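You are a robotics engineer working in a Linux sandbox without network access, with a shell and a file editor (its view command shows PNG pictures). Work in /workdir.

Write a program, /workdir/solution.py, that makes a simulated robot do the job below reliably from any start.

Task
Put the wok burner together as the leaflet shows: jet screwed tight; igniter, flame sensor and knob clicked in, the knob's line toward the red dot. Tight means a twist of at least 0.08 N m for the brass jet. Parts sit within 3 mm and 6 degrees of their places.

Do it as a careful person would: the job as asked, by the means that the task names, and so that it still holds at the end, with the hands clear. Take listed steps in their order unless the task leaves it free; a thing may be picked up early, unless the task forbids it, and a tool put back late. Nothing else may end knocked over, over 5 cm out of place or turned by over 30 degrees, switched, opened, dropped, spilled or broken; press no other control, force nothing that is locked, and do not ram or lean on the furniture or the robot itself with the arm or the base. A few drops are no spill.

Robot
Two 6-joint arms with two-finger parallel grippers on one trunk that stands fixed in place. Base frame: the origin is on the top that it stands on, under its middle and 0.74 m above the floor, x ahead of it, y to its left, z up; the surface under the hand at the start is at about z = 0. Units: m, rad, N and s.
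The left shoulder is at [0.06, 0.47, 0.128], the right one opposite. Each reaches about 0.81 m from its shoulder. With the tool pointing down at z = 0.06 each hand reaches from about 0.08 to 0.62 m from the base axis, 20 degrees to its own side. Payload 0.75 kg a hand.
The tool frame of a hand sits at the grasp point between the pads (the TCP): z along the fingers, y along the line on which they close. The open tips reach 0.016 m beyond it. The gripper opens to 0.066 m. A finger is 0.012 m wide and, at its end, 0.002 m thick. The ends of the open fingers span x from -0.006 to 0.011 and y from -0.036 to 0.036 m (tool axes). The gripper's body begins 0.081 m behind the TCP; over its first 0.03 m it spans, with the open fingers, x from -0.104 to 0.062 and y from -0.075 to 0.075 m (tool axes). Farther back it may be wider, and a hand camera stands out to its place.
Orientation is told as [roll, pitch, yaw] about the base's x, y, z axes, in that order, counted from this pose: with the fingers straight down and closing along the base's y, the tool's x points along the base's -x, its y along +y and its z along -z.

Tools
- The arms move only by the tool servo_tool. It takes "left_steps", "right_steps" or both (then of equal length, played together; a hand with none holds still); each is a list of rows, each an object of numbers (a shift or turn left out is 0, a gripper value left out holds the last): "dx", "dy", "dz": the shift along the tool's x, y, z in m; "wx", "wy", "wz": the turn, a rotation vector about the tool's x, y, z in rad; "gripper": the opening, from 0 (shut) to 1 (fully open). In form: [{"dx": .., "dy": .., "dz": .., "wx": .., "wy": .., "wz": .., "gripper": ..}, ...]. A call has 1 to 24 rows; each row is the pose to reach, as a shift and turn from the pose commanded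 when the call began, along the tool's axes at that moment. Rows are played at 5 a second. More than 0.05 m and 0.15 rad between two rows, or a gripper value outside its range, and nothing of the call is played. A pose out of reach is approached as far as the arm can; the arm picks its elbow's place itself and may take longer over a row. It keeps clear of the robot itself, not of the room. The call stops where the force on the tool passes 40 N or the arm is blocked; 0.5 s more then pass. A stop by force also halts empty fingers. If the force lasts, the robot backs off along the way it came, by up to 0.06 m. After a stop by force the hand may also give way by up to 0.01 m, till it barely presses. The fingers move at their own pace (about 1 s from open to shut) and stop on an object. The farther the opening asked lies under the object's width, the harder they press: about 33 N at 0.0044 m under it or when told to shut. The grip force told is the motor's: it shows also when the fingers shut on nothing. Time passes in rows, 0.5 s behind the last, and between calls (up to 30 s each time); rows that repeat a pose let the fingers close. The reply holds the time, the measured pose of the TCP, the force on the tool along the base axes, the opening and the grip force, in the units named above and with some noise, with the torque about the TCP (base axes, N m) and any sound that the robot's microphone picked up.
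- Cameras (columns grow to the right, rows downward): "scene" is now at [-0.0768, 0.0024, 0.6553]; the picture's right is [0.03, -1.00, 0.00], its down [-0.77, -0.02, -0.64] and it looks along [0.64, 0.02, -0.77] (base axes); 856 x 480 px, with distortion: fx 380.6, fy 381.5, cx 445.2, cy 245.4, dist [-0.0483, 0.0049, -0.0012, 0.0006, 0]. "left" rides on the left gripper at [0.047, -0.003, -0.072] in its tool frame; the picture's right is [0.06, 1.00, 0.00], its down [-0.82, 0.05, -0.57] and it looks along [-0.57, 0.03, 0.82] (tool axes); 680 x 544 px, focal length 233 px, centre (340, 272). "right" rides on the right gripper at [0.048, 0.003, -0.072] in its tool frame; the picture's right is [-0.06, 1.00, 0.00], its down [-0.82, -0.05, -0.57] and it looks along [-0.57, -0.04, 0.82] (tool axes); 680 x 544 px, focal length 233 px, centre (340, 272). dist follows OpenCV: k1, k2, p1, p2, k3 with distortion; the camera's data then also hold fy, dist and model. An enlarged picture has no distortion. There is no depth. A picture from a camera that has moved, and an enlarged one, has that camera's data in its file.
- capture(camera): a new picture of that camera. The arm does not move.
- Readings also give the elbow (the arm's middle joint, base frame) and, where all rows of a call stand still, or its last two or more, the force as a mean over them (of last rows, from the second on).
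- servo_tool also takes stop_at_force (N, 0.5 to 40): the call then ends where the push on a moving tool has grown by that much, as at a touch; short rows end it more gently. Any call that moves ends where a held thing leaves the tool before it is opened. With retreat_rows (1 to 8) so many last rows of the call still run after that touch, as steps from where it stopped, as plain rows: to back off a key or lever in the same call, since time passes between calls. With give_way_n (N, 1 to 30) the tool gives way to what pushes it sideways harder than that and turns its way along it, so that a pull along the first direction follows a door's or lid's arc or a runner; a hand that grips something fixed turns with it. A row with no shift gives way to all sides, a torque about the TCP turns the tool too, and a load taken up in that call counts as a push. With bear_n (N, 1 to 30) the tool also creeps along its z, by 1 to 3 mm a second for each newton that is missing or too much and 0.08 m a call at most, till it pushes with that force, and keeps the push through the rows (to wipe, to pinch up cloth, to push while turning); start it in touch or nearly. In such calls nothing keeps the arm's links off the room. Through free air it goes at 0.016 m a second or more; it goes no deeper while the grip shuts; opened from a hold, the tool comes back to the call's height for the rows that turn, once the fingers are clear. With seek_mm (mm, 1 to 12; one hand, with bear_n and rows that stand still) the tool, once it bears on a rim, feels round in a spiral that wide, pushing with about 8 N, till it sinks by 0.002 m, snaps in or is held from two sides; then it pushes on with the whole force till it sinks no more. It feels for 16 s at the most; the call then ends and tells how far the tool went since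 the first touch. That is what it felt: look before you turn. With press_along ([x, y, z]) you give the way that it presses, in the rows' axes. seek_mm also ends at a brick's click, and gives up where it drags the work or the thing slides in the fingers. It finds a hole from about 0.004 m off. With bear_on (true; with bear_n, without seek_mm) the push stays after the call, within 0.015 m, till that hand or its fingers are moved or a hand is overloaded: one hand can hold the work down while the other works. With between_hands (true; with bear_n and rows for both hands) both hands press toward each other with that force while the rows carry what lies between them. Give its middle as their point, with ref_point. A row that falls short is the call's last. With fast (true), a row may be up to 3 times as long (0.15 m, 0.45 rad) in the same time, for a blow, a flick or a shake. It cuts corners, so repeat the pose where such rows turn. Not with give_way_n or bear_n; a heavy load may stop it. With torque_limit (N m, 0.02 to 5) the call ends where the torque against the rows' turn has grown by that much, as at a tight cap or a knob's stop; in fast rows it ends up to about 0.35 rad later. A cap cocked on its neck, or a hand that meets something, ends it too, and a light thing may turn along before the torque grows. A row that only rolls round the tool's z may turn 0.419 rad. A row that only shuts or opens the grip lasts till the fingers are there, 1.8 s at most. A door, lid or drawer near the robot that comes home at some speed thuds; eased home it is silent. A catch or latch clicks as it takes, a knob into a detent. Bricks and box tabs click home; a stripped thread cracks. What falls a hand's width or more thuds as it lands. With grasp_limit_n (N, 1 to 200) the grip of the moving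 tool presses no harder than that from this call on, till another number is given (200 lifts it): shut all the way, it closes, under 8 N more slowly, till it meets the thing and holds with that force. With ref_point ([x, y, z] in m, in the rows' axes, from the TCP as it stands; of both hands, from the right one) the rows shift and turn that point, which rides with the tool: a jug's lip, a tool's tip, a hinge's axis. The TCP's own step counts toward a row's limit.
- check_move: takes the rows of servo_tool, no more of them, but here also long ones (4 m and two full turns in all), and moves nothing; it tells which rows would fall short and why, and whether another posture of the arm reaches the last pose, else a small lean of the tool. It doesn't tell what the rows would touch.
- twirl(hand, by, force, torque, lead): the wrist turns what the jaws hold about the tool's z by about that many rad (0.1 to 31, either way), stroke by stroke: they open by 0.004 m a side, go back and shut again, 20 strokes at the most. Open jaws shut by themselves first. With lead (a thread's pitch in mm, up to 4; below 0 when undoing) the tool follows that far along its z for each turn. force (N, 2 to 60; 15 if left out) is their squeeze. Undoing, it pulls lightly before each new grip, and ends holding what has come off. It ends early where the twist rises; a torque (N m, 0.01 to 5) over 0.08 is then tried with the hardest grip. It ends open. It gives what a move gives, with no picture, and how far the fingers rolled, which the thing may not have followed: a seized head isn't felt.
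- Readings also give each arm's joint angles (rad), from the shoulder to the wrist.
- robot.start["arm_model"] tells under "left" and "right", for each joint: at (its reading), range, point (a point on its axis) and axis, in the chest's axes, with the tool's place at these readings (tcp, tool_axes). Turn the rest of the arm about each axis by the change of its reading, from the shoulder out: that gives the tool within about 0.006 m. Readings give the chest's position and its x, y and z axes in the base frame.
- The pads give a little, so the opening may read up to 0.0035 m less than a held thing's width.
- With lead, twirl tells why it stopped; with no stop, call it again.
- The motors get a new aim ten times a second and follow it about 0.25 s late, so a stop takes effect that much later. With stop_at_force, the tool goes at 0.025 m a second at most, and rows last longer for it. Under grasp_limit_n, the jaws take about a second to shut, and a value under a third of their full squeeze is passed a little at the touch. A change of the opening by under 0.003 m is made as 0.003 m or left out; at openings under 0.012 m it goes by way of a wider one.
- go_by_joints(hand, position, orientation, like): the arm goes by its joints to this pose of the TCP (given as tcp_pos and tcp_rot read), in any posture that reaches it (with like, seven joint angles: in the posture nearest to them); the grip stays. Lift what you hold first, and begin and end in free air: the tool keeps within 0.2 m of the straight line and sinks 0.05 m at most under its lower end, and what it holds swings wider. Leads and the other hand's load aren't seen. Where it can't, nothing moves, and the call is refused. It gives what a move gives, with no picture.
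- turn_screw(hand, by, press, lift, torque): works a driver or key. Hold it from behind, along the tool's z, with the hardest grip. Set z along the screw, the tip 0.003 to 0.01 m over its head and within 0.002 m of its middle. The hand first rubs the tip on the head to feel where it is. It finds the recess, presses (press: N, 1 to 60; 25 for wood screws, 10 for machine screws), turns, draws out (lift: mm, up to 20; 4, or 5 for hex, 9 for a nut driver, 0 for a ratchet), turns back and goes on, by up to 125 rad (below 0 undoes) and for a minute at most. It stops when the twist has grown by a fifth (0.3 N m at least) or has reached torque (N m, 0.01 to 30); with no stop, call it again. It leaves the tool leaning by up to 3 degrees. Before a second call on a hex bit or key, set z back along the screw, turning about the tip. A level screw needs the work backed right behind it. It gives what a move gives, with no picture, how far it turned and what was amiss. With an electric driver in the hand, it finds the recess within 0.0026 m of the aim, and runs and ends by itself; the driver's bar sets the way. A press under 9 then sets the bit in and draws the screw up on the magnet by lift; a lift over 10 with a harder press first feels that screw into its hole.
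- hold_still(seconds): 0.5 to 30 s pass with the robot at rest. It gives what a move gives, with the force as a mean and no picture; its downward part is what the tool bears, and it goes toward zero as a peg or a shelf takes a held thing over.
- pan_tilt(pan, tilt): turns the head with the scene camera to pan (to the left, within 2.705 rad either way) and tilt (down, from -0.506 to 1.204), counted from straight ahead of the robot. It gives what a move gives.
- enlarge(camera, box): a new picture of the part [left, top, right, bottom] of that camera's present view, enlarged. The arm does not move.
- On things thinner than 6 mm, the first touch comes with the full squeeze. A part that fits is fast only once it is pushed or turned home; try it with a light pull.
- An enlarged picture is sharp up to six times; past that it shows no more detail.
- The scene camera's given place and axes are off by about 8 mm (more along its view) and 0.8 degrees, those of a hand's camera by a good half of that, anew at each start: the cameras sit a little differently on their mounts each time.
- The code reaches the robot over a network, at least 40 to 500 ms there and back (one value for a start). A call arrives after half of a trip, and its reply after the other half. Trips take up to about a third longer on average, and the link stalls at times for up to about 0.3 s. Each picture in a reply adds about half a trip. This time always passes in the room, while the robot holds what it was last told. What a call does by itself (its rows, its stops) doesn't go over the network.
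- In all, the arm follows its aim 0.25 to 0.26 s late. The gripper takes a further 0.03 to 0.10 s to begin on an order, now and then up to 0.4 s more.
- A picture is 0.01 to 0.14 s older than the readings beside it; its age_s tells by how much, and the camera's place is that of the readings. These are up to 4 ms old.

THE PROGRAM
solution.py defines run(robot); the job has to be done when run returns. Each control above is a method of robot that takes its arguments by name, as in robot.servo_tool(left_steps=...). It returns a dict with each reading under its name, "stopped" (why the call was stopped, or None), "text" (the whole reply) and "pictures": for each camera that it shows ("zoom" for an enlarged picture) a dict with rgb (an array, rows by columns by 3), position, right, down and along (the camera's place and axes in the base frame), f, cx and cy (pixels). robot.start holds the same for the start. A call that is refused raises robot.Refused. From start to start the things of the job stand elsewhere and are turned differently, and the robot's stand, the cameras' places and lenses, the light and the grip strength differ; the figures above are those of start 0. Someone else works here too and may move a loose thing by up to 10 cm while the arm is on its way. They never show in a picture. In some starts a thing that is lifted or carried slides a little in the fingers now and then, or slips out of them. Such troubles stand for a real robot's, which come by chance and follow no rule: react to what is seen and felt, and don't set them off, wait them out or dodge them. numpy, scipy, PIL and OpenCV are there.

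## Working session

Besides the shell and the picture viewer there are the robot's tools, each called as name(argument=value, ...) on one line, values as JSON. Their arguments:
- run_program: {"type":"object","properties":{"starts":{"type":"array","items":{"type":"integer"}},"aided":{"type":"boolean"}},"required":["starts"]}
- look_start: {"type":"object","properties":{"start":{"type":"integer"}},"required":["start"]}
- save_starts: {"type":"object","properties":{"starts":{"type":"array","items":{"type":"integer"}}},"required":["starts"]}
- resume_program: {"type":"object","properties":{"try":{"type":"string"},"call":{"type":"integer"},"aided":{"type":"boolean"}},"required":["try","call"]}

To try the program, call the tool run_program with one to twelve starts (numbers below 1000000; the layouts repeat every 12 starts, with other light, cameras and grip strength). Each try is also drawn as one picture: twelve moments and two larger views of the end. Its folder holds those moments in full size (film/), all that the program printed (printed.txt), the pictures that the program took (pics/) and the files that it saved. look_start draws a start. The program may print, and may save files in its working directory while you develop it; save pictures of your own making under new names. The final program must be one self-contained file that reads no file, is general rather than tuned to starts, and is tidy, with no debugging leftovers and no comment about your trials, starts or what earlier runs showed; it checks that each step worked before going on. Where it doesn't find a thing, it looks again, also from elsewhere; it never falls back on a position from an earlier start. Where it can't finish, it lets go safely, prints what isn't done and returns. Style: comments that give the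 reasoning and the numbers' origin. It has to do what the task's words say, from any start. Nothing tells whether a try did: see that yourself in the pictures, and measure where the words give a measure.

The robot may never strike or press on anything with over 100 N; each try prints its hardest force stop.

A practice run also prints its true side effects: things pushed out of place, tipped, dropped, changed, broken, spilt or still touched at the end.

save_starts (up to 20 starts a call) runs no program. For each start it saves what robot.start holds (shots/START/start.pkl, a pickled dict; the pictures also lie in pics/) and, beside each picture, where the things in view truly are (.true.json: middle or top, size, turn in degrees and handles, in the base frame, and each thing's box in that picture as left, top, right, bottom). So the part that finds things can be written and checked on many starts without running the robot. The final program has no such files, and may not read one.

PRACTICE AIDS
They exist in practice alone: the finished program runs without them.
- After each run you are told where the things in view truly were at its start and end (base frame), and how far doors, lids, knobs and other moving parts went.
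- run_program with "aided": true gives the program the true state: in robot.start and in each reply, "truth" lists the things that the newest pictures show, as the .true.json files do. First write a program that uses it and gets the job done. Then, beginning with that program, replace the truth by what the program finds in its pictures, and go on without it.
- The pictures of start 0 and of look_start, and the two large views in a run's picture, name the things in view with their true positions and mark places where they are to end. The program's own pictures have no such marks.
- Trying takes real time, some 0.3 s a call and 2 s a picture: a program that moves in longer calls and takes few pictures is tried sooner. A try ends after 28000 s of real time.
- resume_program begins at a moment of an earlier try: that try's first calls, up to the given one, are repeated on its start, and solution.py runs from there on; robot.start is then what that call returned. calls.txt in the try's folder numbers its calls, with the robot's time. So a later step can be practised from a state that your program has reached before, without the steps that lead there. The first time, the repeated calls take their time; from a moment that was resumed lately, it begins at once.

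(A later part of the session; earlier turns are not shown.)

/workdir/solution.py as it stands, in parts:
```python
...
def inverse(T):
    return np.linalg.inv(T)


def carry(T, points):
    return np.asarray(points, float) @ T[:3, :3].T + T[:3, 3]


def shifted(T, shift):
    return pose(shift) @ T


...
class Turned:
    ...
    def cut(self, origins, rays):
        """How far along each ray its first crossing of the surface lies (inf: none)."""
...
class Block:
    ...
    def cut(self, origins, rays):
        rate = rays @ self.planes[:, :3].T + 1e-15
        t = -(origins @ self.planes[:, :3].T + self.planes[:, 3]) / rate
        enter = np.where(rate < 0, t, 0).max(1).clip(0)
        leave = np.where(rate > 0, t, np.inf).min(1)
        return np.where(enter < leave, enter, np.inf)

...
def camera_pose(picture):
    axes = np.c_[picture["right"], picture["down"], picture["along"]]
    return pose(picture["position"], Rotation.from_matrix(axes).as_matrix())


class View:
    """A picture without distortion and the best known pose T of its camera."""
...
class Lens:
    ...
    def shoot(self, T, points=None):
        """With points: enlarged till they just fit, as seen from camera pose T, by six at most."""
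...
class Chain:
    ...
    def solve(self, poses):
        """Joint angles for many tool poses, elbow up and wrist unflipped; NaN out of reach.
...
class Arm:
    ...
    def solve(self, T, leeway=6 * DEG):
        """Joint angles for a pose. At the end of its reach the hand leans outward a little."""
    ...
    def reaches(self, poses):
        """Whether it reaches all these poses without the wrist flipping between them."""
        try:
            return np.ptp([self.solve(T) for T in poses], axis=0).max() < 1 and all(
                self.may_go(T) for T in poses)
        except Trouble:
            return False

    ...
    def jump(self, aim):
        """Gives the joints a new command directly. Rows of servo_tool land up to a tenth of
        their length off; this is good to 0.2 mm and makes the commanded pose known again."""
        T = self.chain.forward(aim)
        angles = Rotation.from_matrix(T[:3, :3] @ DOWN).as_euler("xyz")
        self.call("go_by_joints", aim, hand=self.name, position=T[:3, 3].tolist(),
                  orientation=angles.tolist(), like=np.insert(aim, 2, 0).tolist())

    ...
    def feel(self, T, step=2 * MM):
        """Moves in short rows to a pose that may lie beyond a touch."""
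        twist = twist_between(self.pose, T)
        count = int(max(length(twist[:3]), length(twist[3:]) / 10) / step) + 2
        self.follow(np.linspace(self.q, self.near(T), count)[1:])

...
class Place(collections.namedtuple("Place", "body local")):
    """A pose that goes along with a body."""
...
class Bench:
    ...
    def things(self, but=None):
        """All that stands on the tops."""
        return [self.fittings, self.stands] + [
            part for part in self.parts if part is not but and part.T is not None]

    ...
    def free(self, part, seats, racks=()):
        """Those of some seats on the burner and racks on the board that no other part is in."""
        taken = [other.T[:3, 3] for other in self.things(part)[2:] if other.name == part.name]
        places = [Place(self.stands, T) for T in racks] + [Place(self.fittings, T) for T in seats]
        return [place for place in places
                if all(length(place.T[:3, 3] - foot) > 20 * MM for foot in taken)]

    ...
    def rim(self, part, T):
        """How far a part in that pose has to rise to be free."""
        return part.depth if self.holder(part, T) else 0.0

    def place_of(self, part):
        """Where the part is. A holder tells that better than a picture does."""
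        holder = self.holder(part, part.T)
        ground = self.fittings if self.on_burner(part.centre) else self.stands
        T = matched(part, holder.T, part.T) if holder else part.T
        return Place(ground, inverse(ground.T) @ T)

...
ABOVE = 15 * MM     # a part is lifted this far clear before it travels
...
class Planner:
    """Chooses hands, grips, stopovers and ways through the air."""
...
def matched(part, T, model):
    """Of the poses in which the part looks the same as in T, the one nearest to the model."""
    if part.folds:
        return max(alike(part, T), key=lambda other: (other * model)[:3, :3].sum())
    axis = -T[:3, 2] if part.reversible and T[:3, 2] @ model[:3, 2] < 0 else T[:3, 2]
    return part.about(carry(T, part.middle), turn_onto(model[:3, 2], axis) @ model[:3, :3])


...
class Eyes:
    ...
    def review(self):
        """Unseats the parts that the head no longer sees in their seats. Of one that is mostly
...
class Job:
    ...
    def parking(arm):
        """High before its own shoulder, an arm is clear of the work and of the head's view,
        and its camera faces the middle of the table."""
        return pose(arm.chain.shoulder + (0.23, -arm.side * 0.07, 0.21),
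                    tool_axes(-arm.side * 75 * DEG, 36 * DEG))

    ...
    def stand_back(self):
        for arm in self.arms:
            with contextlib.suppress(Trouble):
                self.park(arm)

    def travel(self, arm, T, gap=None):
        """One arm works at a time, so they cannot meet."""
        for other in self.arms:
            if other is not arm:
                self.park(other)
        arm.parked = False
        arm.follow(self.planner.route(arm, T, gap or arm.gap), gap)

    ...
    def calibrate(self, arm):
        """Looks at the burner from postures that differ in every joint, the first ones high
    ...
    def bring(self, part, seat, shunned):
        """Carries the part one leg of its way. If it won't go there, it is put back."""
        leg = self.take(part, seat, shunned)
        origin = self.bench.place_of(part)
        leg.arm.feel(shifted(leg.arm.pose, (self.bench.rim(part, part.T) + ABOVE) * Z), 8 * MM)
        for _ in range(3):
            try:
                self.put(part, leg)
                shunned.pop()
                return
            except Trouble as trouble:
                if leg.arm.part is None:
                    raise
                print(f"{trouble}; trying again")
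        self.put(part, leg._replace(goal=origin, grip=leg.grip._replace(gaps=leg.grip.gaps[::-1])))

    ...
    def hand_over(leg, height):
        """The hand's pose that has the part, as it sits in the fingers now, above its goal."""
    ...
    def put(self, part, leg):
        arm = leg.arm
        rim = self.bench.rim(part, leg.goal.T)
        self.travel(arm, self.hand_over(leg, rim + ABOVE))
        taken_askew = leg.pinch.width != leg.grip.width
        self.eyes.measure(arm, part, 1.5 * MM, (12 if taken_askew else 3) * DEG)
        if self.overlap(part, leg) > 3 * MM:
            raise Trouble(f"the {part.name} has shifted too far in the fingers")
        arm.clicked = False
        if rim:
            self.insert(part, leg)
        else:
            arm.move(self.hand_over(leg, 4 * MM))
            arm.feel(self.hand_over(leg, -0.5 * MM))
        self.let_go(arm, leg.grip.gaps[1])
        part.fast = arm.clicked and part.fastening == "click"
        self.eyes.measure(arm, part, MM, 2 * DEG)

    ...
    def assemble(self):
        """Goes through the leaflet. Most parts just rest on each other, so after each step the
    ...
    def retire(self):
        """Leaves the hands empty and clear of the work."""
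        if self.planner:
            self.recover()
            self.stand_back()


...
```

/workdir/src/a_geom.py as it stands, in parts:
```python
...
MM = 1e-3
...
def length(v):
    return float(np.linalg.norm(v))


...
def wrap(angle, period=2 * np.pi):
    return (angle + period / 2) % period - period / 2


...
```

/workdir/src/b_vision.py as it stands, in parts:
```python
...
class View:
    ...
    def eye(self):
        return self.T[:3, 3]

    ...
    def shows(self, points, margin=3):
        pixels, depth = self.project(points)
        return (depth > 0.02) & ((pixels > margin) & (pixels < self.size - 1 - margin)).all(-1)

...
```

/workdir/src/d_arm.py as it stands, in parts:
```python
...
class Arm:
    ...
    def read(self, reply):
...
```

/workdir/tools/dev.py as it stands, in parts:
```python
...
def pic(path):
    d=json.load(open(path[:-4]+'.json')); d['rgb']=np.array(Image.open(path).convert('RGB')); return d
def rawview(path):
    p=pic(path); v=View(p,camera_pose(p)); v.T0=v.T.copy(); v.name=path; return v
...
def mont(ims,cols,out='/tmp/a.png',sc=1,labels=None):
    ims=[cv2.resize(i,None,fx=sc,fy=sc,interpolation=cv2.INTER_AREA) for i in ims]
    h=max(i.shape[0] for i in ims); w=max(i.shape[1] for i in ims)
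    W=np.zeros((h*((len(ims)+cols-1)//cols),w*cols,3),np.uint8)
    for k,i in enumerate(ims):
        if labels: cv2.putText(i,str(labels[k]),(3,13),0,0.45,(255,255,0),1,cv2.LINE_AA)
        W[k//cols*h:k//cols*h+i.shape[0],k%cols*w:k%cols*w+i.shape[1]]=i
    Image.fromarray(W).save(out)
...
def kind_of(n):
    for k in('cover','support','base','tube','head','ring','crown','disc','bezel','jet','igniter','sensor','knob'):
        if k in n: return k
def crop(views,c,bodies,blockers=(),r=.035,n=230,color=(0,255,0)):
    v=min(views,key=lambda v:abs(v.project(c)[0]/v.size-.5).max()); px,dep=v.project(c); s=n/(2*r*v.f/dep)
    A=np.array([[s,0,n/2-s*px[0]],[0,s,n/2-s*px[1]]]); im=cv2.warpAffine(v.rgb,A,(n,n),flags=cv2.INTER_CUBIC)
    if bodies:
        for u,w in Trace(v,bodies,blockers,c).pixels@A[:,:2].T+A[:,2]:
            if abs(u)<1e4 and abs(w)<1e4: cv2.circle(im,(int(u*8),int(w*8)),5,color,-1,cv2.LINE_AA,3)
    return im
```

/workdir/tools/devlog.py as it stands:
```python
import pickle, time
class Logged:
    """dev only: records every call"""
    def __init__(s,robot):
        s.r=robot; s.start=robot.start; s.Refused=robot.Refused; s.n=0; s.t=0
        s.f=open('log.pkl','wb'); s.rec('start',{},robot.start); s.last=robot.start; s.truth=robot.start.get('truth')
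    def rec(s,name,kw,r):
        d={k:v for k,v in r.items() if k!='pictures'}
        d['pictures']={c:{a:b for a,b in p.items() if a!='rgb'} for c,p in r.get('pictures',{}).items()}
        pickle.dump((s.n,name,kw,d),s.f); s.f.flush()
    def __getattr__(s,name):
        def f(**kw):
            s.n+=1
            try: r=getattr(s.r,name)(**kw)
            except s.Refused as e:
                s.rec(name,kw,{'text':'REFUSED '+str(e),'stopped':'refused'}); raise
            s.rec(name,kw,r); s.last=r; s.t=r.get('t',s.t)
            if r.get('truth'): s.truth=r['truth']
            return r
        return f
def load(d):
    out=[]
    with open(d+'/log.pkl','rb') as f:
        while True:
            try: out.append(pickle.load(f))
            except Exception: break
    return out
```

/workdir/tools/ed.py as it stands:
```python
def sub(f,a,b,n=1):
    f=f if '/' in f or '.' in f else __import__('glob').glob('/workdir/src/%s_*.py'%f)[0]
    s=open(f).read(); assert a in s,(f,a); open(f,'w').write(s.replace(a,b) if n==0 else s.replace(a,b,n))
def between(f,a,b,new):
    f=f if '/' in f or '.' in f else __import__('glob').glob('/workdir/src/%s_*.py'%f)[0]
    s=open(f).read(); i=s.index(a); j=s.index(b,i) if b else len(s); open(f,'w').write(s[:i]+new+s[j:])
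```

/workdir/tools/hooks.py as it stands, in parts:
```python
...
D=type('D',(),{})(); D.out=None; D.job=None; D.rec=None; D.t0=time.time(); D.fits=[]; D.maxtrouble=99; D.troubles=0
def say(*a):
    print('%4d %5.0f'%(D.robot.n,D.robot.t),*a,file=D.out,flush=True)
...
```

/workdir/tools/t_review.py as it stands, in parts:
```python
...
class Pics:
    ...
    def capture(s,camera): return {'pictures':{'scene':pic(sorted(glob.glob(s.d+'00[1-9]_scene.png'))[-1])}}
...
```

View /tmp/a.png

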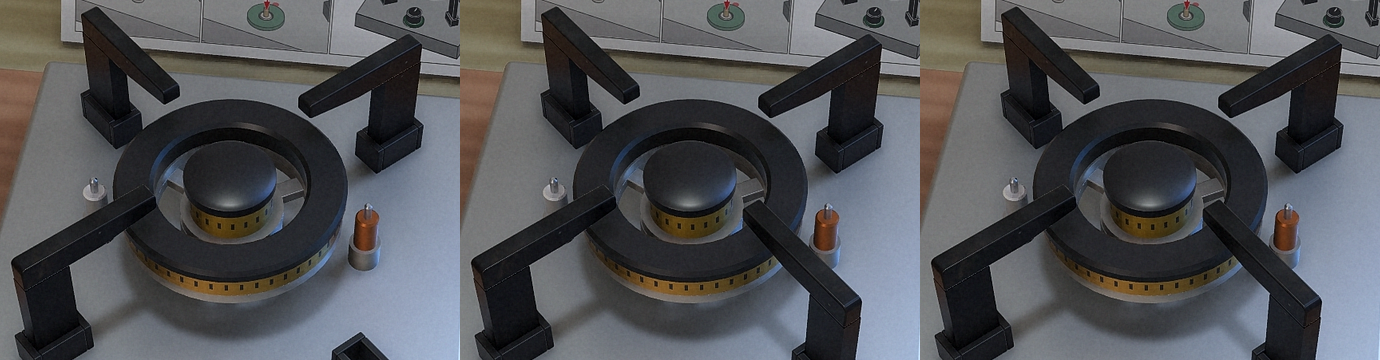

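```bash
cd /workdir && cat > tools/seq.py <<'EOF'
# usage: seq.py run from to [scale] [cols] [s|h|a]
exec(open('/workdir/tools/dev.py').read())
run,a,b=sys.argv[1],int(sys.argv[2]),int(sys.argv[3]); sc=float(sys.argv[4]) if len(sys.argv)>4 else .35; cols=int(sys.argv[5]) if len(sys.argv)>5 else 5; kind=sys.argv[6] if len(sys.argv)>6 else 's'
fs=sorted((int(os.path.basename(f).split('_')[0]),f) for f in glob.glob(f'/workdir/runs/{run}/pics/*.png'))
fs=[(n,f) for n,f in fs if a<=n<=b and (kind=='a' or (z:=json.load(open(f[:-4]+'.json'))['position'][2])>.6 and kind=='s' or z<.3 and kind=='h' and 'zoom' not in f)]
mont([pic(f)['rgb'] for _,f in fs],cols,sc=sc,labels=[n for n,_ in fs]); print(len(fs))
EOF
python tools/seq.py 053_start220 987 1119 .4 4
```

```text
8
```

View /tmp/a.png

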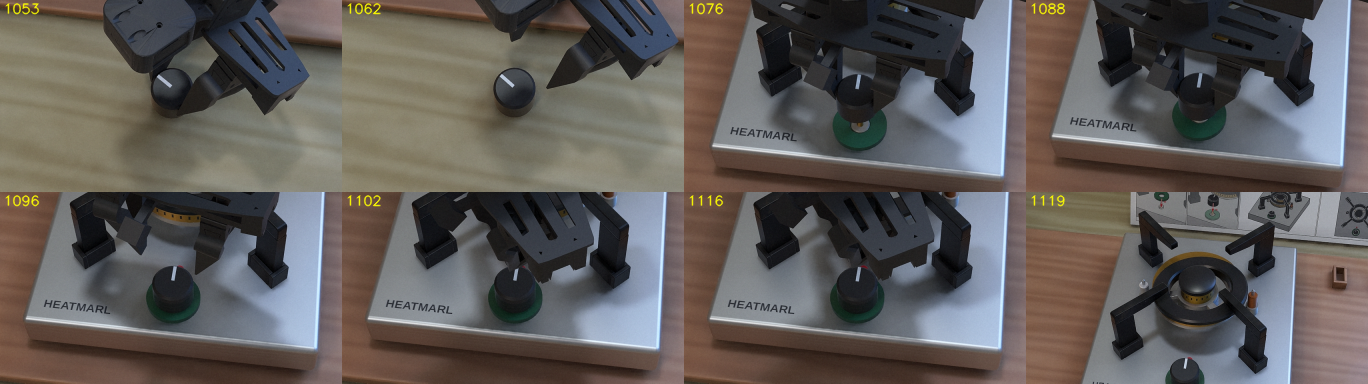

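```bash
cd /workdir && python - <<'EOF'
exec(open('tools/dev.py').read())
run='053_start220'
fs=sorted((int(os.path.basename(f).split('_')[0]),f) for f in glob.glob(f'/workdir/runs/{run}/pics/*.png'))
ims=[];lab=[]
c=np.array([.389,.018,.09])
for n,f in fs:
    if 975<=n<=1119:
        v=rawview(f)
        if v.shows(c): ims.append(crop([v],c,[],r=.1,n=230)); lab.append(f'{n} {v.eye.round(2)}')
mont(ims,6,labels=lab)
EOF
awk '$2>880 && $2<1010' runs/053_start220/calls.txt | grep -v check_move | awk '{printf "%s:%s:%s ", $1,$2,substr($4,1,4)}'
```

```text
923:880.1:enla 924:884.8:serv 925:884.9:enla 926:885.8:enla 927:885.9:enla 928:886.0:enla 929:886.0:enla 930:886.1:enla 931:886.2:enla 932:888.5:serv 986:901.4:serv 987:901.4:enla 988:902.8:go_b 989:903.8:hold 990:903.8:enla 991:905.2:go_b 992:906.2:hold 993:907.6:serv 994:908.8:serv 995:912.1:serv 996:912.2:capt 997:912.2:enla 998:912.3:enla 999:913.4:go_b 1000:914.5:hold 1001:915.8:serv 1002:917.1:serv 1003:918.0:go_b 1004:919.1:hold 1005:919.1:capt 1006:919.2:enla 1007:919.3:enla 1008:924.4:serv 1009:924.5:enla 1010:925.8:go_b 1011:926.9:hold 1012:926.9:enla 1013:928.2:go_b 1014:929.2:hold 1015:930.6:serv 1016:931.7:serv 1017:934.7:serv 1018:934.8:capt 1019:934.9:enla 1020:934.9:enla 1021:935.3:enla 1022:936.9:go_b 1023:938.0:hold 1024:938.7:go_b 1025:939.8:hold 1026:940.6:go_b 1027:941.6:hold 1028:942.4:go_b 1029:943.5:hold 1030:943.5:capt 1031:943.6:enla 1032:943.7:enla 1033:944.0:enla 1034:947.0:serv 1035:948.3:serv 1036:949.2:go_b 1037:950.3:hold 1038:950.3:capt 1039:950.4:enla 1040:950.5:enla 1041:950.9:enla 1042:956.4:serv 1043:960.0:serv 1044:960.0:capt 1045:960.1:enla 1046:960.2:enla 1047:960.5:enla 1048:962.1:go_b 1049:963.1:hold 1050:963.9:go_b 1051:964.9:hold 1052:967.3:serv 1053:968.5:serv 1054:969.6:serv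 1055:970.7:serv 1056:971.6:go_b 1057:972.6:hold 1058:972.7:capt 1059:972.8:enla 1060:972.9:enla 1061:973.2:enla 1062:977.3:serv 1063:977.3:enla 1064:978.5:enla 1065:978.5:enla 1066:978.6:enla 1067:978.7:enla 1068:978.8:enla 1069:978.9:enla 1070:982.8:serv 1071:982.8:enla 1072:983.1:capt 1073:983.2:enla 1074:983.3:enla 1075:983.8:enla 1076:989.0:serv 1077:992.6:serv 1078:992.6:enla 1079:993.7:go_b 1080:994.8:hold 1081:994.8:enla 1082:995.9:go_b 1083:996.9:hold 1084:998.2:serv 1085:999.5:serv 1086:1002.0:serv 1087:1002.0:capt 1088:1002.1:enla 1089:1002.2:enla 1090:1002.7:enla 1091:1004.7:go_b 1092:1005.7:hold 1093:1006.5:go_b 1094:1007.6:hold 1095:1008.3:go_b 1096:1009.4:hold 
```

View /tmp/a.png

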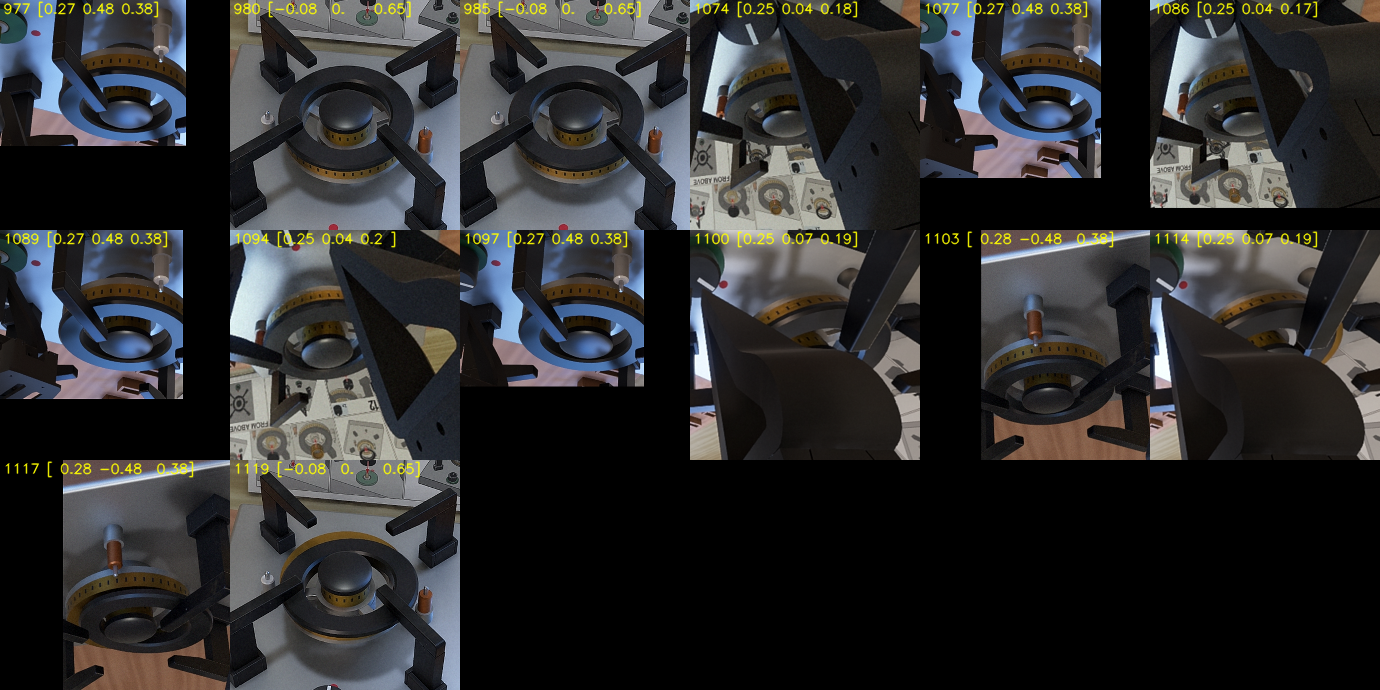

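```bash
cd /workdir; grep -l "left its seat" runs/*/printed.txt; grep -h "left its seat" runs/*/printed.txt | sort | uniq -c; python - <<'EOF'
exec(open('tools/dev.py').read())
run='053_start222'
fs=sorted((int(os.path.basename(f).split('_')[0]),f) for f in glob.glob(f'/workdir/runs/{run}/pics/*.png'))
ims=[];lab=[]
c=np.array([.372,.099,.095])
for n,f in fs:
    if 831<=n<=911:
        v=rawview(f)
        if v.shows(c) and (v.eye[2]>.3): ims.append(crop([v],c,[],r=.1,n=230)); lab.append(f'{n} {v.eye.round(2)}')
mont(ims,6,labels=lab)
EOF
```

```text
runs/044_start200/printed.txt
runs/053_start220/printed.txt
runs/053_start222/printed.txt
      3 the cover ring has left its seat
```

View /tmp/a.png

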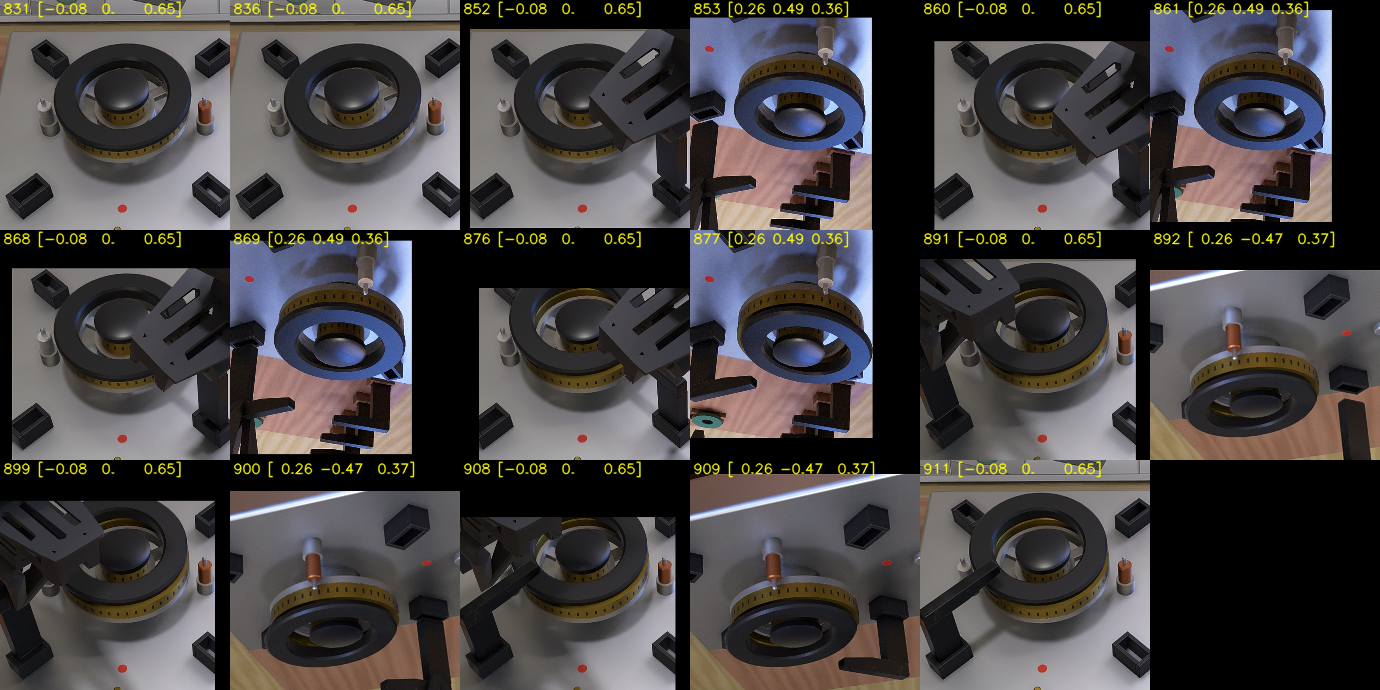

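```bash
cd /workdir && ls -d runs/*start200; python - <<'EOF'
exec(open('tools/dev.py').read())
# every logged run: did a seated stack part ever move?
n_runs=0; tot=0
for d in sorted(glob.glob('runs/0*')):
    if not os.path.exists(d+'/log.pkl'): continue
    try: L=load(d)
    except Exception: continue
    last={}; seated={}; out=[]; t_seated=None
    for e in L:
        tr=e[3].get('truth') or []; tube=[t for t in tr if kind_of(t['name'])=='tube']
        if not tube or tube[0]['centre'][2]<.055: continue
        c0=np.array(tube[0]['centre'])
        for t in tr:
            k=kind_of(t['name']); h={'head':.018,'ring':.026,'cover':.032,'crown':.028,'disc':.037}.get(k)
            if h is None: continue
            rel=np.array(t['centre'])-c0-[0,0,h]; ok=length(rel)<.0025
            if seated.get(k,0)>12 and (length(rel)>.004 or abs(wrap(t['yaw']-last[k],360))>5): out.append((e[0],k,(rel/MM).round().tolist(),round(wrap(t['yaw']-last[k],360)))); seated[k]=0
            seated[k]=seated.get(k,0)+1 if ok else 0 if length(rel)>.004 else seated.get(k,0); last[k]=t['yaw']
            if k=='cover' and ok and t_seated is None: t_seated=e[3].get('t',0) or None
    if t_seated: n_runs+=1; tot+=max(e[3].get('t',0) for e in L)-t_seated
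    if out: print(d,out[:8])
print(n_runs,tot)
EOF
```

```text
runs/039_start200
runs/040_start200
runs/041_start200
runs/042_start200
runs/043_start200
runs/044_start200
runs/024_start135 [(710, 'head', [-1.0, 0.0, -0.0], 8), (710, 'ring', [-1.0, -1.0, -0.0], 7), (710, 'crown', [-1.0, 0.0, -0.0], 6), (710, 'disc', [-1.0, 0.0, -0.0], 6), (866, 'ring', [13.0, 7.0, 4.0], 4), (866, 'cover', [14.0, 7.0, 4.0], -9)]
runs/028_start162 [(529, 'ring', [0.0, -1.0, -1.0], -6)]
runs/030_start176 [(546, 'ring', [0.0, 1.0, -1.0], -9), (546, 'cover', [0.0, 1.0, -0.0], -10)]
runs/032_start183 [(2288, 'head', [0.0, 1.0, 0.0], -6), (2288, 'ring', [1.0, 1.0, -0.0], -6), (2288, 'cover', [1.0, 1.0, 0.0], -6), (2288, 'disc', [1.0, 1.0, 0.0], -6)]
runs/039_start200 [(557, 'cover', [6.0, -5.0, 5.0], 2)]
70 48892.2
```

```bash
cd /workdir && python - <<'EOF'
exec(open('tools/dev.py').read())
for run,a,b in (('039_start200',545,560),('024_start135',700,712),('024_start135',855,868),('030_start176',536,548),('028_start162',520,530)):
    print('==',run)
    for e in load('runs/'+run)[a:b]:
        r=e[3]; extra=[l for l in r.get('text','').split('\n') if 'heard' in l or 'stopp' in l]
        print(e[0],e[1],r.get('t'),r.get('left_ft_force',''),r.get('right_ft_force',''),extra)
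EOF
awk '$1>=540 && $1<=562' runs/039_start200/out.txt | grep -v "seen_at\|find_hand\|side_v" | cut -c1-200;  awk '$1>=850 && $1<=870' runs/024_start135/out.txt | grep -v "seen_at\|find_hand\|side_v" | cut -c1-200
```

```text
== 039_start200
545 hold_still 829.2 [7.1, -9.1, 1.8] [7.9, 0.1, 5.4] []
546 go_by_joints 830.4 [0.6, -1.0, 3.0] [7.3, -0.5, 4.9] []
547 hold_still 831.8 [2.0, -1.9, 2.3] [7.9, 0.1, 5.5] []
548 go_by_joints 833.0 [2.1, -1.8, -5.2] [7.2, -0.4, 5.8] []
549 hold_still 834.4 [2.4, -2.6, -6.3] [8.0, -0.6, 4.6] []
550 go_by_joints 835.6 [1.2, -1.2, 4.1] [7.7, 0.3, 5.0] []
551 hold_still 837.0 [-1.5, 1.1, 1.6] [7.7, -0.6, 5.4] []
552 capture None   []
553 enlarge None   []
554 enlarge None   []
555 enlarge None   []
556 servo_tool 842.7 [7.1, -9.5, 13.2] [8.4, -0.4, 4.0] []
557 servo_tool 844.5 [-7.2, 7.8, -3.8] [9.3, 0.4, 5.2] []
558 go_by_joints 845.8 [0.6, -1.1, -5.0] [7.6, 0.3, 5.3] []
559 hold_still 847.2 [1.2, -1.5, -4.6] [7.5, 0.0, 5.9] []
== 024_start135
700 hold_still 725.7 [6.6, -0.9, 5.9] [-9.9, -16.5, 0.4] []
701 go_by_joints 726.5 [7.1, -1.3, 5.7] [7.1, 12.3, 10.5] []
702 hold_still 727.5 [7.8, -0.2, 5.5] [7.3, 13.0, 10.1] []
703 go_by_joints 728.3 [7.3, 1.1, 4.4] [-6.2, -10.3, 0.0] []
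704 hold_still 729.4 [7.2, 0.1, 5.5] [-7.9, -14.0, -0.2] []
705 go_by_joints 730.2 [7.4, -0.3, 5.2] [9.5, 15.2, 3.8] []
706 hold_still 731.2 [7.4, 0.3, 4.9] [10.0, 15.5, 4.3] []
707 go_by_joints 732.0 [8.1, 0.0, 5.0] [-6.5, -9.8, 2.7] []
708 hold_still 733.1 [7.7, -0.2, 5.5] [-8.1, -15.0, 0.9] []
709 go_by_joints 733.9 [6.7, -0.7, 5.8] [10.2, 17.0, 5.9] []
710 hold_still 734.9 [7.9, -0.5, 5.2] [10.1, 17.5, 6.0] []
711 capture None   []
== 024_start135
855 go_by_joints 856.1 [7.7, -0.3, 5.1] [-8.2, -16.5, -2.5] []
856 hold_still 857.1 [7.5, 0.2, 4.5] [-9.2, -17.1, -3.7] []
857 go_by_joints 858.0 [6.9, -0.2, 4.8] [5.8, 9.6, 21.4] []
858 hold_still 859.0 [7.0, 0.2, 4.8] [4.5, 9.2, 19.2] []
859 go_by_joints 859.8 [6.5, 0.4, 5.2] [-9.7, -16.5, -3.8] []
860 hold_still 860.9 [6.0, -0.4, 4.6] [-9.0, -18.1, -3.1] []
861 go_by_joints 861.7 [7.9, 0.6, 4.4] [1.3, 4.0, 18.1] []
862 hold_still 862.8 [6.1, -0.4, 5.5] [3.6, 5.7, 18.3] []
863 go_by_joints 863.6 [7.5, -1.1, 5.1] [0.0, -2.9, 4.7] []
864 hold_still 864.6 [6.9, 0.2, 4.8] [9.8, 13.0, 12.3] []
865 go_by_joints 865.4 [6.3, 0.0, 4.0] [3.5, 9.2, 22.0] []
866 hold_still 866.5 [6.9, -0.5, 4.7] [3.8, 9.5, 20.8] []
867 capture None   []
== 030_start176
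536 hold_still 587.2 [6.8, -1.0, 3.7] [-1.4, -2.5, 1.9] []
537 go_by_joints 588.0 [6.3, 0.4, 4.4] [3.6, 4.3, -5.4] []
538 hold_still 589.1 [7.0, -0.7, 4.3] [7.3, 9.1, -4.1] []
539 go_by_joints 590.0 [5.9, -0.3, 3.9] [0.4, 2.4, 3.5] []
540 hold_still 591.1 [7.0, 0.5, 4.6] [1.6, 2.2, 2.6] []
541 capture None   []
542 enlarge None   []
543 enlarge None   []
544 enlarge None   []
545 servo_tool 594.2 [7.2, -0.1, 3.9] [-1.9, -4.0, 2.2] []
546 servo_tool 595.6 [6.6, 0.7, 4.6] [-5.6, -6.4, -3.3] []
547 go_by_joints 596.5 [6.9, -1.2, 5.0] [11.8, 13.0, 1.1] []
== 028_start162
520 go_by_joints 578.3 [0.9, -1.0, -8.7] [3.4, 0.1, -3.1] []
521 hold_still 579.4 [0.8, -1.7, -8.8] [3.0, 1.5, -3.3] []
522 go_by_joints 580.3 [1.1, -0.8, 2.5] [2.6, 0.4, -4.0] []
523 hold_still 581.4 [0.9, -1.1, 1.2] [2.3, 0.5, -3.0] []
524 capture None   []
525 enlarge None   []
526 enlarge None   []
527 enlarge None   []
528 servo_tool 584.6 [-2.8, 2.0, 3.3] [3.4, 0.6, -3.3] []
529 servo_tool 586.1 [3.2, -3.4, 1.5] [3.0, 0.1, -3.1] []
 542   823 track_burner [0.2 0.  0.  0.  0.  0. ] 0.71/1795 (0.1s) 
 543   823 measure left crown at [-1.7 -0.1 62.2] tilt 0.2 yaw -29.8 ERR [-0.   0.2  0.2] tilt 0/0 inhand [ 0.3 -0.1 -1.5  0.2  0.3  0. ] 0.71/1795 0.71/2317 0.75/1919 0.85/894 (0.7s) 
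 551   837 approach left miss [ 0.4  0.4  0.2 -0.1 -0.3  0.1] F[-1.5, 1.1, 1.6] gap 40.8   (0.0s) 
 554   837 track_burner [0.1 0.1 0.  0.  0.  0. ] 0.71/1616 (0.2s) 
 555   837 measure left crown at [ 0.4  0.2 45.6] tilt 0.3 yaw -30.0 ERR [-0.1  0.6 -0.4] tilt 0/0 inhand [ 0.3 -0.1 -1.5  0.1  0.3  0. ] 0.71/1616 0.70/2201 0.76/1781 0.85/888 (0.8s) 
 556   843 feel left miss [ 0.6 -0.4  2.5 -0.1 -0.1  0.2] F[7.1, -9.5, 13.2] gap 40.8   (0.0s) 
 557   844 jaws F[-7.2, 7.8, -3.8] gap 54.0   (0.0s) 
 559   847 move left miss [ 0.4 -0.2  0.9 -0.1 -0.1 -0.1] F[1.2, -1.5, -4.6] gap 54.0   (0.0s) 
 562   847 track_burner [0.1 0.1 0.  0.  0.  0. ] 0.43/1996 (0.2s) 
 850   851 measure right pan support at [63.2 77.6 20.8] tilt 0.8 yaw 46.4 ERR [-0.9  0.3  1.6] tilt 1/3 inhand [-7.  -1.3 -3.8  1.4 -4.7 -1.6] 0.35/1341 0.54/184 0.42/856 0.53/180 0.53/180 (0.6s) 
 866   866 approach right miss [-1.1  1.9  0.3  0.1  1.8  0.6] F[3.8, 9.5, 20.8] gap 9.7   (0.1s) 
 869   866 track_burner [-1.  -0.2  0.   0.   0.   0. ] 0.26/1353 (0.2s) 
```

```bash
cd /workdir && for r in 040 041 042 043; do echo == $r; head -c 1100 runs/${r}_start200/solution.py; head -c 1200 runs/${r}_start200/printed.txt; done
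```

```text
== 040
import sys; sys.path.insert(0,'/workdir/tools')
from devlog import load
import numpy as np, copy
def show(tag,d):
    print(tag,d.get('left_tcp_pos'),d.get('left_width'),d.get('left_ft_force'),[(t['name'][6:12],list(np.round(np.array(t['centre'])*1000)),t['tilt']) for t in d.get('truth') or [] if any(k in t['name'] for k in('cover','crown'))])
def run(robot):
    kw=[x for x in load('/workdir/runs/039_start200') if x[0]==557][0][2]
    show('cap',robot.capture(camera='left'))
    k=copy.deepcopy(kw); del k['left_steps'][-1]['gripper']
    show('slack',robot.servo_tool(**k))
    for g in(45,48,51,54,57,60,63,66):
        show(g,robot.servo_tool(left_steps=[dict(gripper=g/66)]))
        if g==54: robot.capture(camera='left'); robot.enlarge(camera='right',box=[308,160,422,274])
cap None None None [('cover ', [np.float64(376.0), np.float64(60.0), np.float64(96.0)], 0), ('brass ', [np.float64(377.0), np.float64(60.0), np.float64(92.0)], 0)]
slack [0.3817, 0.0602, 0.1035] 0.0408 [-6.2, 8.6, -4.8] [('cover ', [np.float64(384.0), np.float64(56.0), np.float64(101.0)], 5), ('brass ', [np.float64(376.0), np.float64(61.0), np.float64(93.0)], 0)]
45 [0.3821, 0.0605, 0.1035] 0.0448 [-2.8, 4.5, -1.6] [('cover ', [np.float64(384.0), np.float64(56.0), np.float64(101.0)], 5), ('brass ', [np.float64(376.0), np.float64(61.0), np.float64(92.0)], 0)]
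48 [0.3824, 0.0604, 0.1035] 0.0476 [-2.4, 4.5, -1.0] [('cover ', [np.float64(384.0), np.float64(56.0), np.float64(101.0)], 5), ('brass ', [np.float64(376.0), np.float64(61.0), np.float64(92.0)], 0)]
51 [0.3826, 0.0605, 0.1035] 0.0508 [-3.0, 3.4, -1.6] [('cover ', [np.float64(384.0), np.float64(56.0), np.float64(101.0)], 5), ('brass ', [np.float64(376.0), np.float64(61.0), np.float64(92.0)], 0)]
54 [0.3825, 0.0604, 0.1036] 0.0532 [-2.2, 4.3, 0.5] [('cover ', [np.float64(384.0), np.float64(57.0), np.float64(101.0)], 5), ('brass ', [np.float64(376.0), np.float64(61.0), np.float64(92.0)], 0)]
57 [0.3825, 0.0604, 0.1036] 0.0532 [-2.== 041
import sys; sys.path.insert(0,'/workdir/tools')
from devlog import load
import numpy as np, copy
def show(tag,d):
    print(tag,d.get('left_tcp_pos'),d.get('left_width'),d.get('left_ft_force'),[(t['name'][6:17],np.round(np.array(t['centre'])*1000).tolist(),t['tilt']) for t in d.get('truth') or [] if any(k in t['name'] for k in('cover','crown','head','flame ring'))])
def run(robot):
    kw=[x for x in load('/workdir/runs/039_start200') if x[0]==557][0][2]
    show('cap',robot.capture(camera='left')); robot.enlarge(camera='right',box=[335,215,395,263])
    row={k:v/8 for k,v in kw['left_steps'][1].items()}
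    for g in range(8):
        show(g,robot.servo_tool(left_steps=[row]))
    robot.enlarge(camera='right',box=[335,215,395,263])
cap None None None [('urner head', [377.0, 60.0, 81.0], 0), ('brass flame', [377.0, 60.0, 89.0], 0), ('cover ring', [376.0, 60.0, 96.0], 0), ('brass crown', [377.0, 60.0, 92.0], 0)]
0 [0.3817, 0.06, 0.1024] 0.0408 [-5.2, 7.7, 4.3] [('urner head', [376.0, 61.0, 81.0], 0), ('brass flame', [376.0, 62.0, 89.0], 0), ('cover ring', [384.0, 56.0, 101.0], 5), ('brass crown', [376.0, 61.0, 92.0], 0)]
1 [0.3817, 0.0601, 0.1024] 0.0408 [-8.2, 11.2, -2.8] [('urner head', [376.0, 61.0, 81.0], 0), ('brass flame', [376.0, 62.0, 89.0], 0), ('cover ring', [384.0, 56.0, 101.0], 5), ('brass crown', [376.0, 61.0, 92.0], 0)]
2 [0.3815, 0.0601, 0.1024] 0.0408 [3.1, -4.5, 4.3] [('urner head', [376.0, 61.0, 81.0], 0), ('brass flame', [376.0, 62.0, 89.0], 0), ('cover ring', [384.0, 56.0, 101.0], 5), ('brass crown', [376.0, 61.0, 92.0], 0)]
3 [0.3815, 0.06, 0.1024] 0.0408 [-5.6, 7.6, -1.4] [('urner head', [376.0, 61.0, 81.0], 0), ('brass flame', [376.0, 62.0, 89.0], 0), ('cover ring', [384.0, 56.0, 101.0], 5), ('brass crown', [376.0, 61.0, 92.0], 0)]
4 [0.3815, 0.0601, 0.1024] 0.0408 [5.6, -5.5, 2.9] [('urner head', [376.0, 61.0, 81.0], 0), ('brass flame', [376.0, 62.0, 89.0], 0), ('cover ring', [384.0, 56.== 042
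import sys; sys.path.insert(0,'/workdir/tools')
from devlog import load
import numpy as np, copy
def show(tag,d):
    print(tag,d.get('left_tcp_pos'),d.get('left_width'),d.get('left_ft_force'),[(t['name'][6:17],np.round(np.array(t['centre'])*1000).tolist(),t['tilt']) for t in d.get('truth') or [] if any(k in t['name'] for k in('cover','crown'))])
def run(robot):
    show('open',robot.servo_tool(left_steps=[dict(gripper=54/66)]))
    show('open',robot.servo_tool(left_steps=[dict(dx=0)]))
open [0.382, 0.0599, 0.1028] 0.0536 [-2.0, 3.5, -1.6] [('cover ring', [376.0, 60.0, 96.0], 0), ('brass crown', [377.0, 60.0, 92.0], 0)]
open [0.382, 0.0599, 0.1028] 0.0536 [-2.4, 4.3, -1.5] [('cover ring', [376.0, 60.0, 96.0], 0), ('brass crown', [377.0, 60.0, 92.0], 0)]
== 043
exec(open('/workdir/tools/dev.py').read()); exec(open('/workdir/tools/hooks.py').read())
def run(robot):
    job=devjob(robot,('039_start200',563)); D.maxtrouble=25
    for p in job.bench.parts:
        if p.seat is not None: p.sure=p.fast=True
    job.bench.parts[9:]=[] if 0 else job.bench.parts[9:]
    inst=job.install
    def limited(part):
        if part.name=='pan support': raise Stop()
        inst(part)
    job.install=limited
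    try: job.assemble()
    except (Stop,Lost) as e: say('END',e)
the burner is not where it was seen; trying again
the burner is not where it was seen; trying again
the burner is not where it was seen; trying again
the burner is not where it was seen; trying again
the burner is not where it was seen; looking on
the centre disc is not where it was seen; looking on
the centre disc is nowhere to be seen; coming back to it
the centre disc is not where it was seen; looking on
```

```bash
cd /workdir && python - <<'EOF'
exec(open('tools/ed.py').read())
sub('e','''    def place_of(self, part):''','''    def caged(self, part, seat):
        """Whether the part is close to a seat over which a pan support's arm reaches."""
        skin = carry(seat.T, part.skin)
        return length((part.T - seat.T)[:2, 3]) < 20 * MM and any(
            isinstance(other, Support) and np.isfinite(other.cut(skin, 0 * skin + Z)).any()
            for other in self.things(part))

    def place_of(self, part):''')
sub('h','''        leg.arm.feel(shifted(leg.arm.pose, (self.bench.rim(part, part.T) + ABOVE) * Z), 8 * MM)
        for _ in range(3):''','''        if self.bench.caged(part, seat):    # it can be neither lifted away nor turned, only slid
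            goal = inverse(seat.body.T) @ matched(part, seat.T, part.T)
            leg = leg._replace(goal=Place(seat.body, goal))
        else:
            leg.arm.feel(shifted(leg.arm.pose, (self.bench.rim(part, part.T) + ABOVE) * Z), 8 * MM)
        for _ in range(3):''')
sub('h','''        self.travel(arm, self.hand_over(leg, rim + ABOVE))
''','''        if not self.bench.caged(part, leg.goal):
            self.travel(arm, self.hand_over(leg, rim + ABOVE))
''')
EOF
cat > tools/sol_220.py <<'EOF'
exec(open('/workdir/tools/dev.py').read()); exec(open('/workdir/tools/hooks.py').read())
def run(robot):
    D.robot=L=Logged(robot); now=robot.start; L.start=pickle.load(open('/workdir/shots/220/start.pkl','rb'))
    D.out=open('out.txt','w'); D.rec=open('rec.pkl','wb'); D.base=np.array([.389,.0185,.048]); D.job=job=Job(L); D.maxtrouble=12
    print([(t['name'],t['centre'],t['yaw'],t['tilt']) for t in robot.capture(camera='scene')['truth'] if kind_of(t['name']) in('head','cover','ring')])
    for a in job.arms: a.read(now); a.aim=a.q; a.jump(a.solve(job.parking(a))); a.parked=True
    e=job.eyes; e.head=camera_pose(e.lens.shoot(None)); first=[View(pic('/workdir/runs/053_start220/pics/%03d_zoom.png'%k),e.head) for k in range(3,9)]
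    fb=e.find_burner; e.find_burner=lambda v:fb(first); ov=e.overview; e.overview=lambda:None; ov(); e.overview=ov; e.find_burner=fb
    b=job.bench=e.bench; job.planner=Planner(b,job.arms,e.head[:3,3])
    for p in b.parts: p.seat=b.free(p,p.seats)[0]; p.T=p.seat.T; p.sure=p.fast=True
    tr=job.travel; job.travel=lambda a,H:tr(a,shifted(H,.05*Z))
    for a in job.arms: job.calibrate(a)
    job.travel=tr; job.stand_back(); e.review()
    try: job.assemble()
    except (Stop,Lost) as x: say('END',x)
    D.maxtrouble=999; job.retire()
EOF
ls runs/053_start220/pics | grep "^00" | grep png; cp tools/sol_220.py solution.py
```

```text
000_left.png
000_right.png
000_scene.png
005_scene.png
006_zoom.png
007_zoom.png
008_zoom.png
009_zoom.png
```

save_starts(starts=[220])

```text
shots/220: start.pkl, pics/000_scene.true.json, pics/000_right.true.json, pics/000_left.true.json
```

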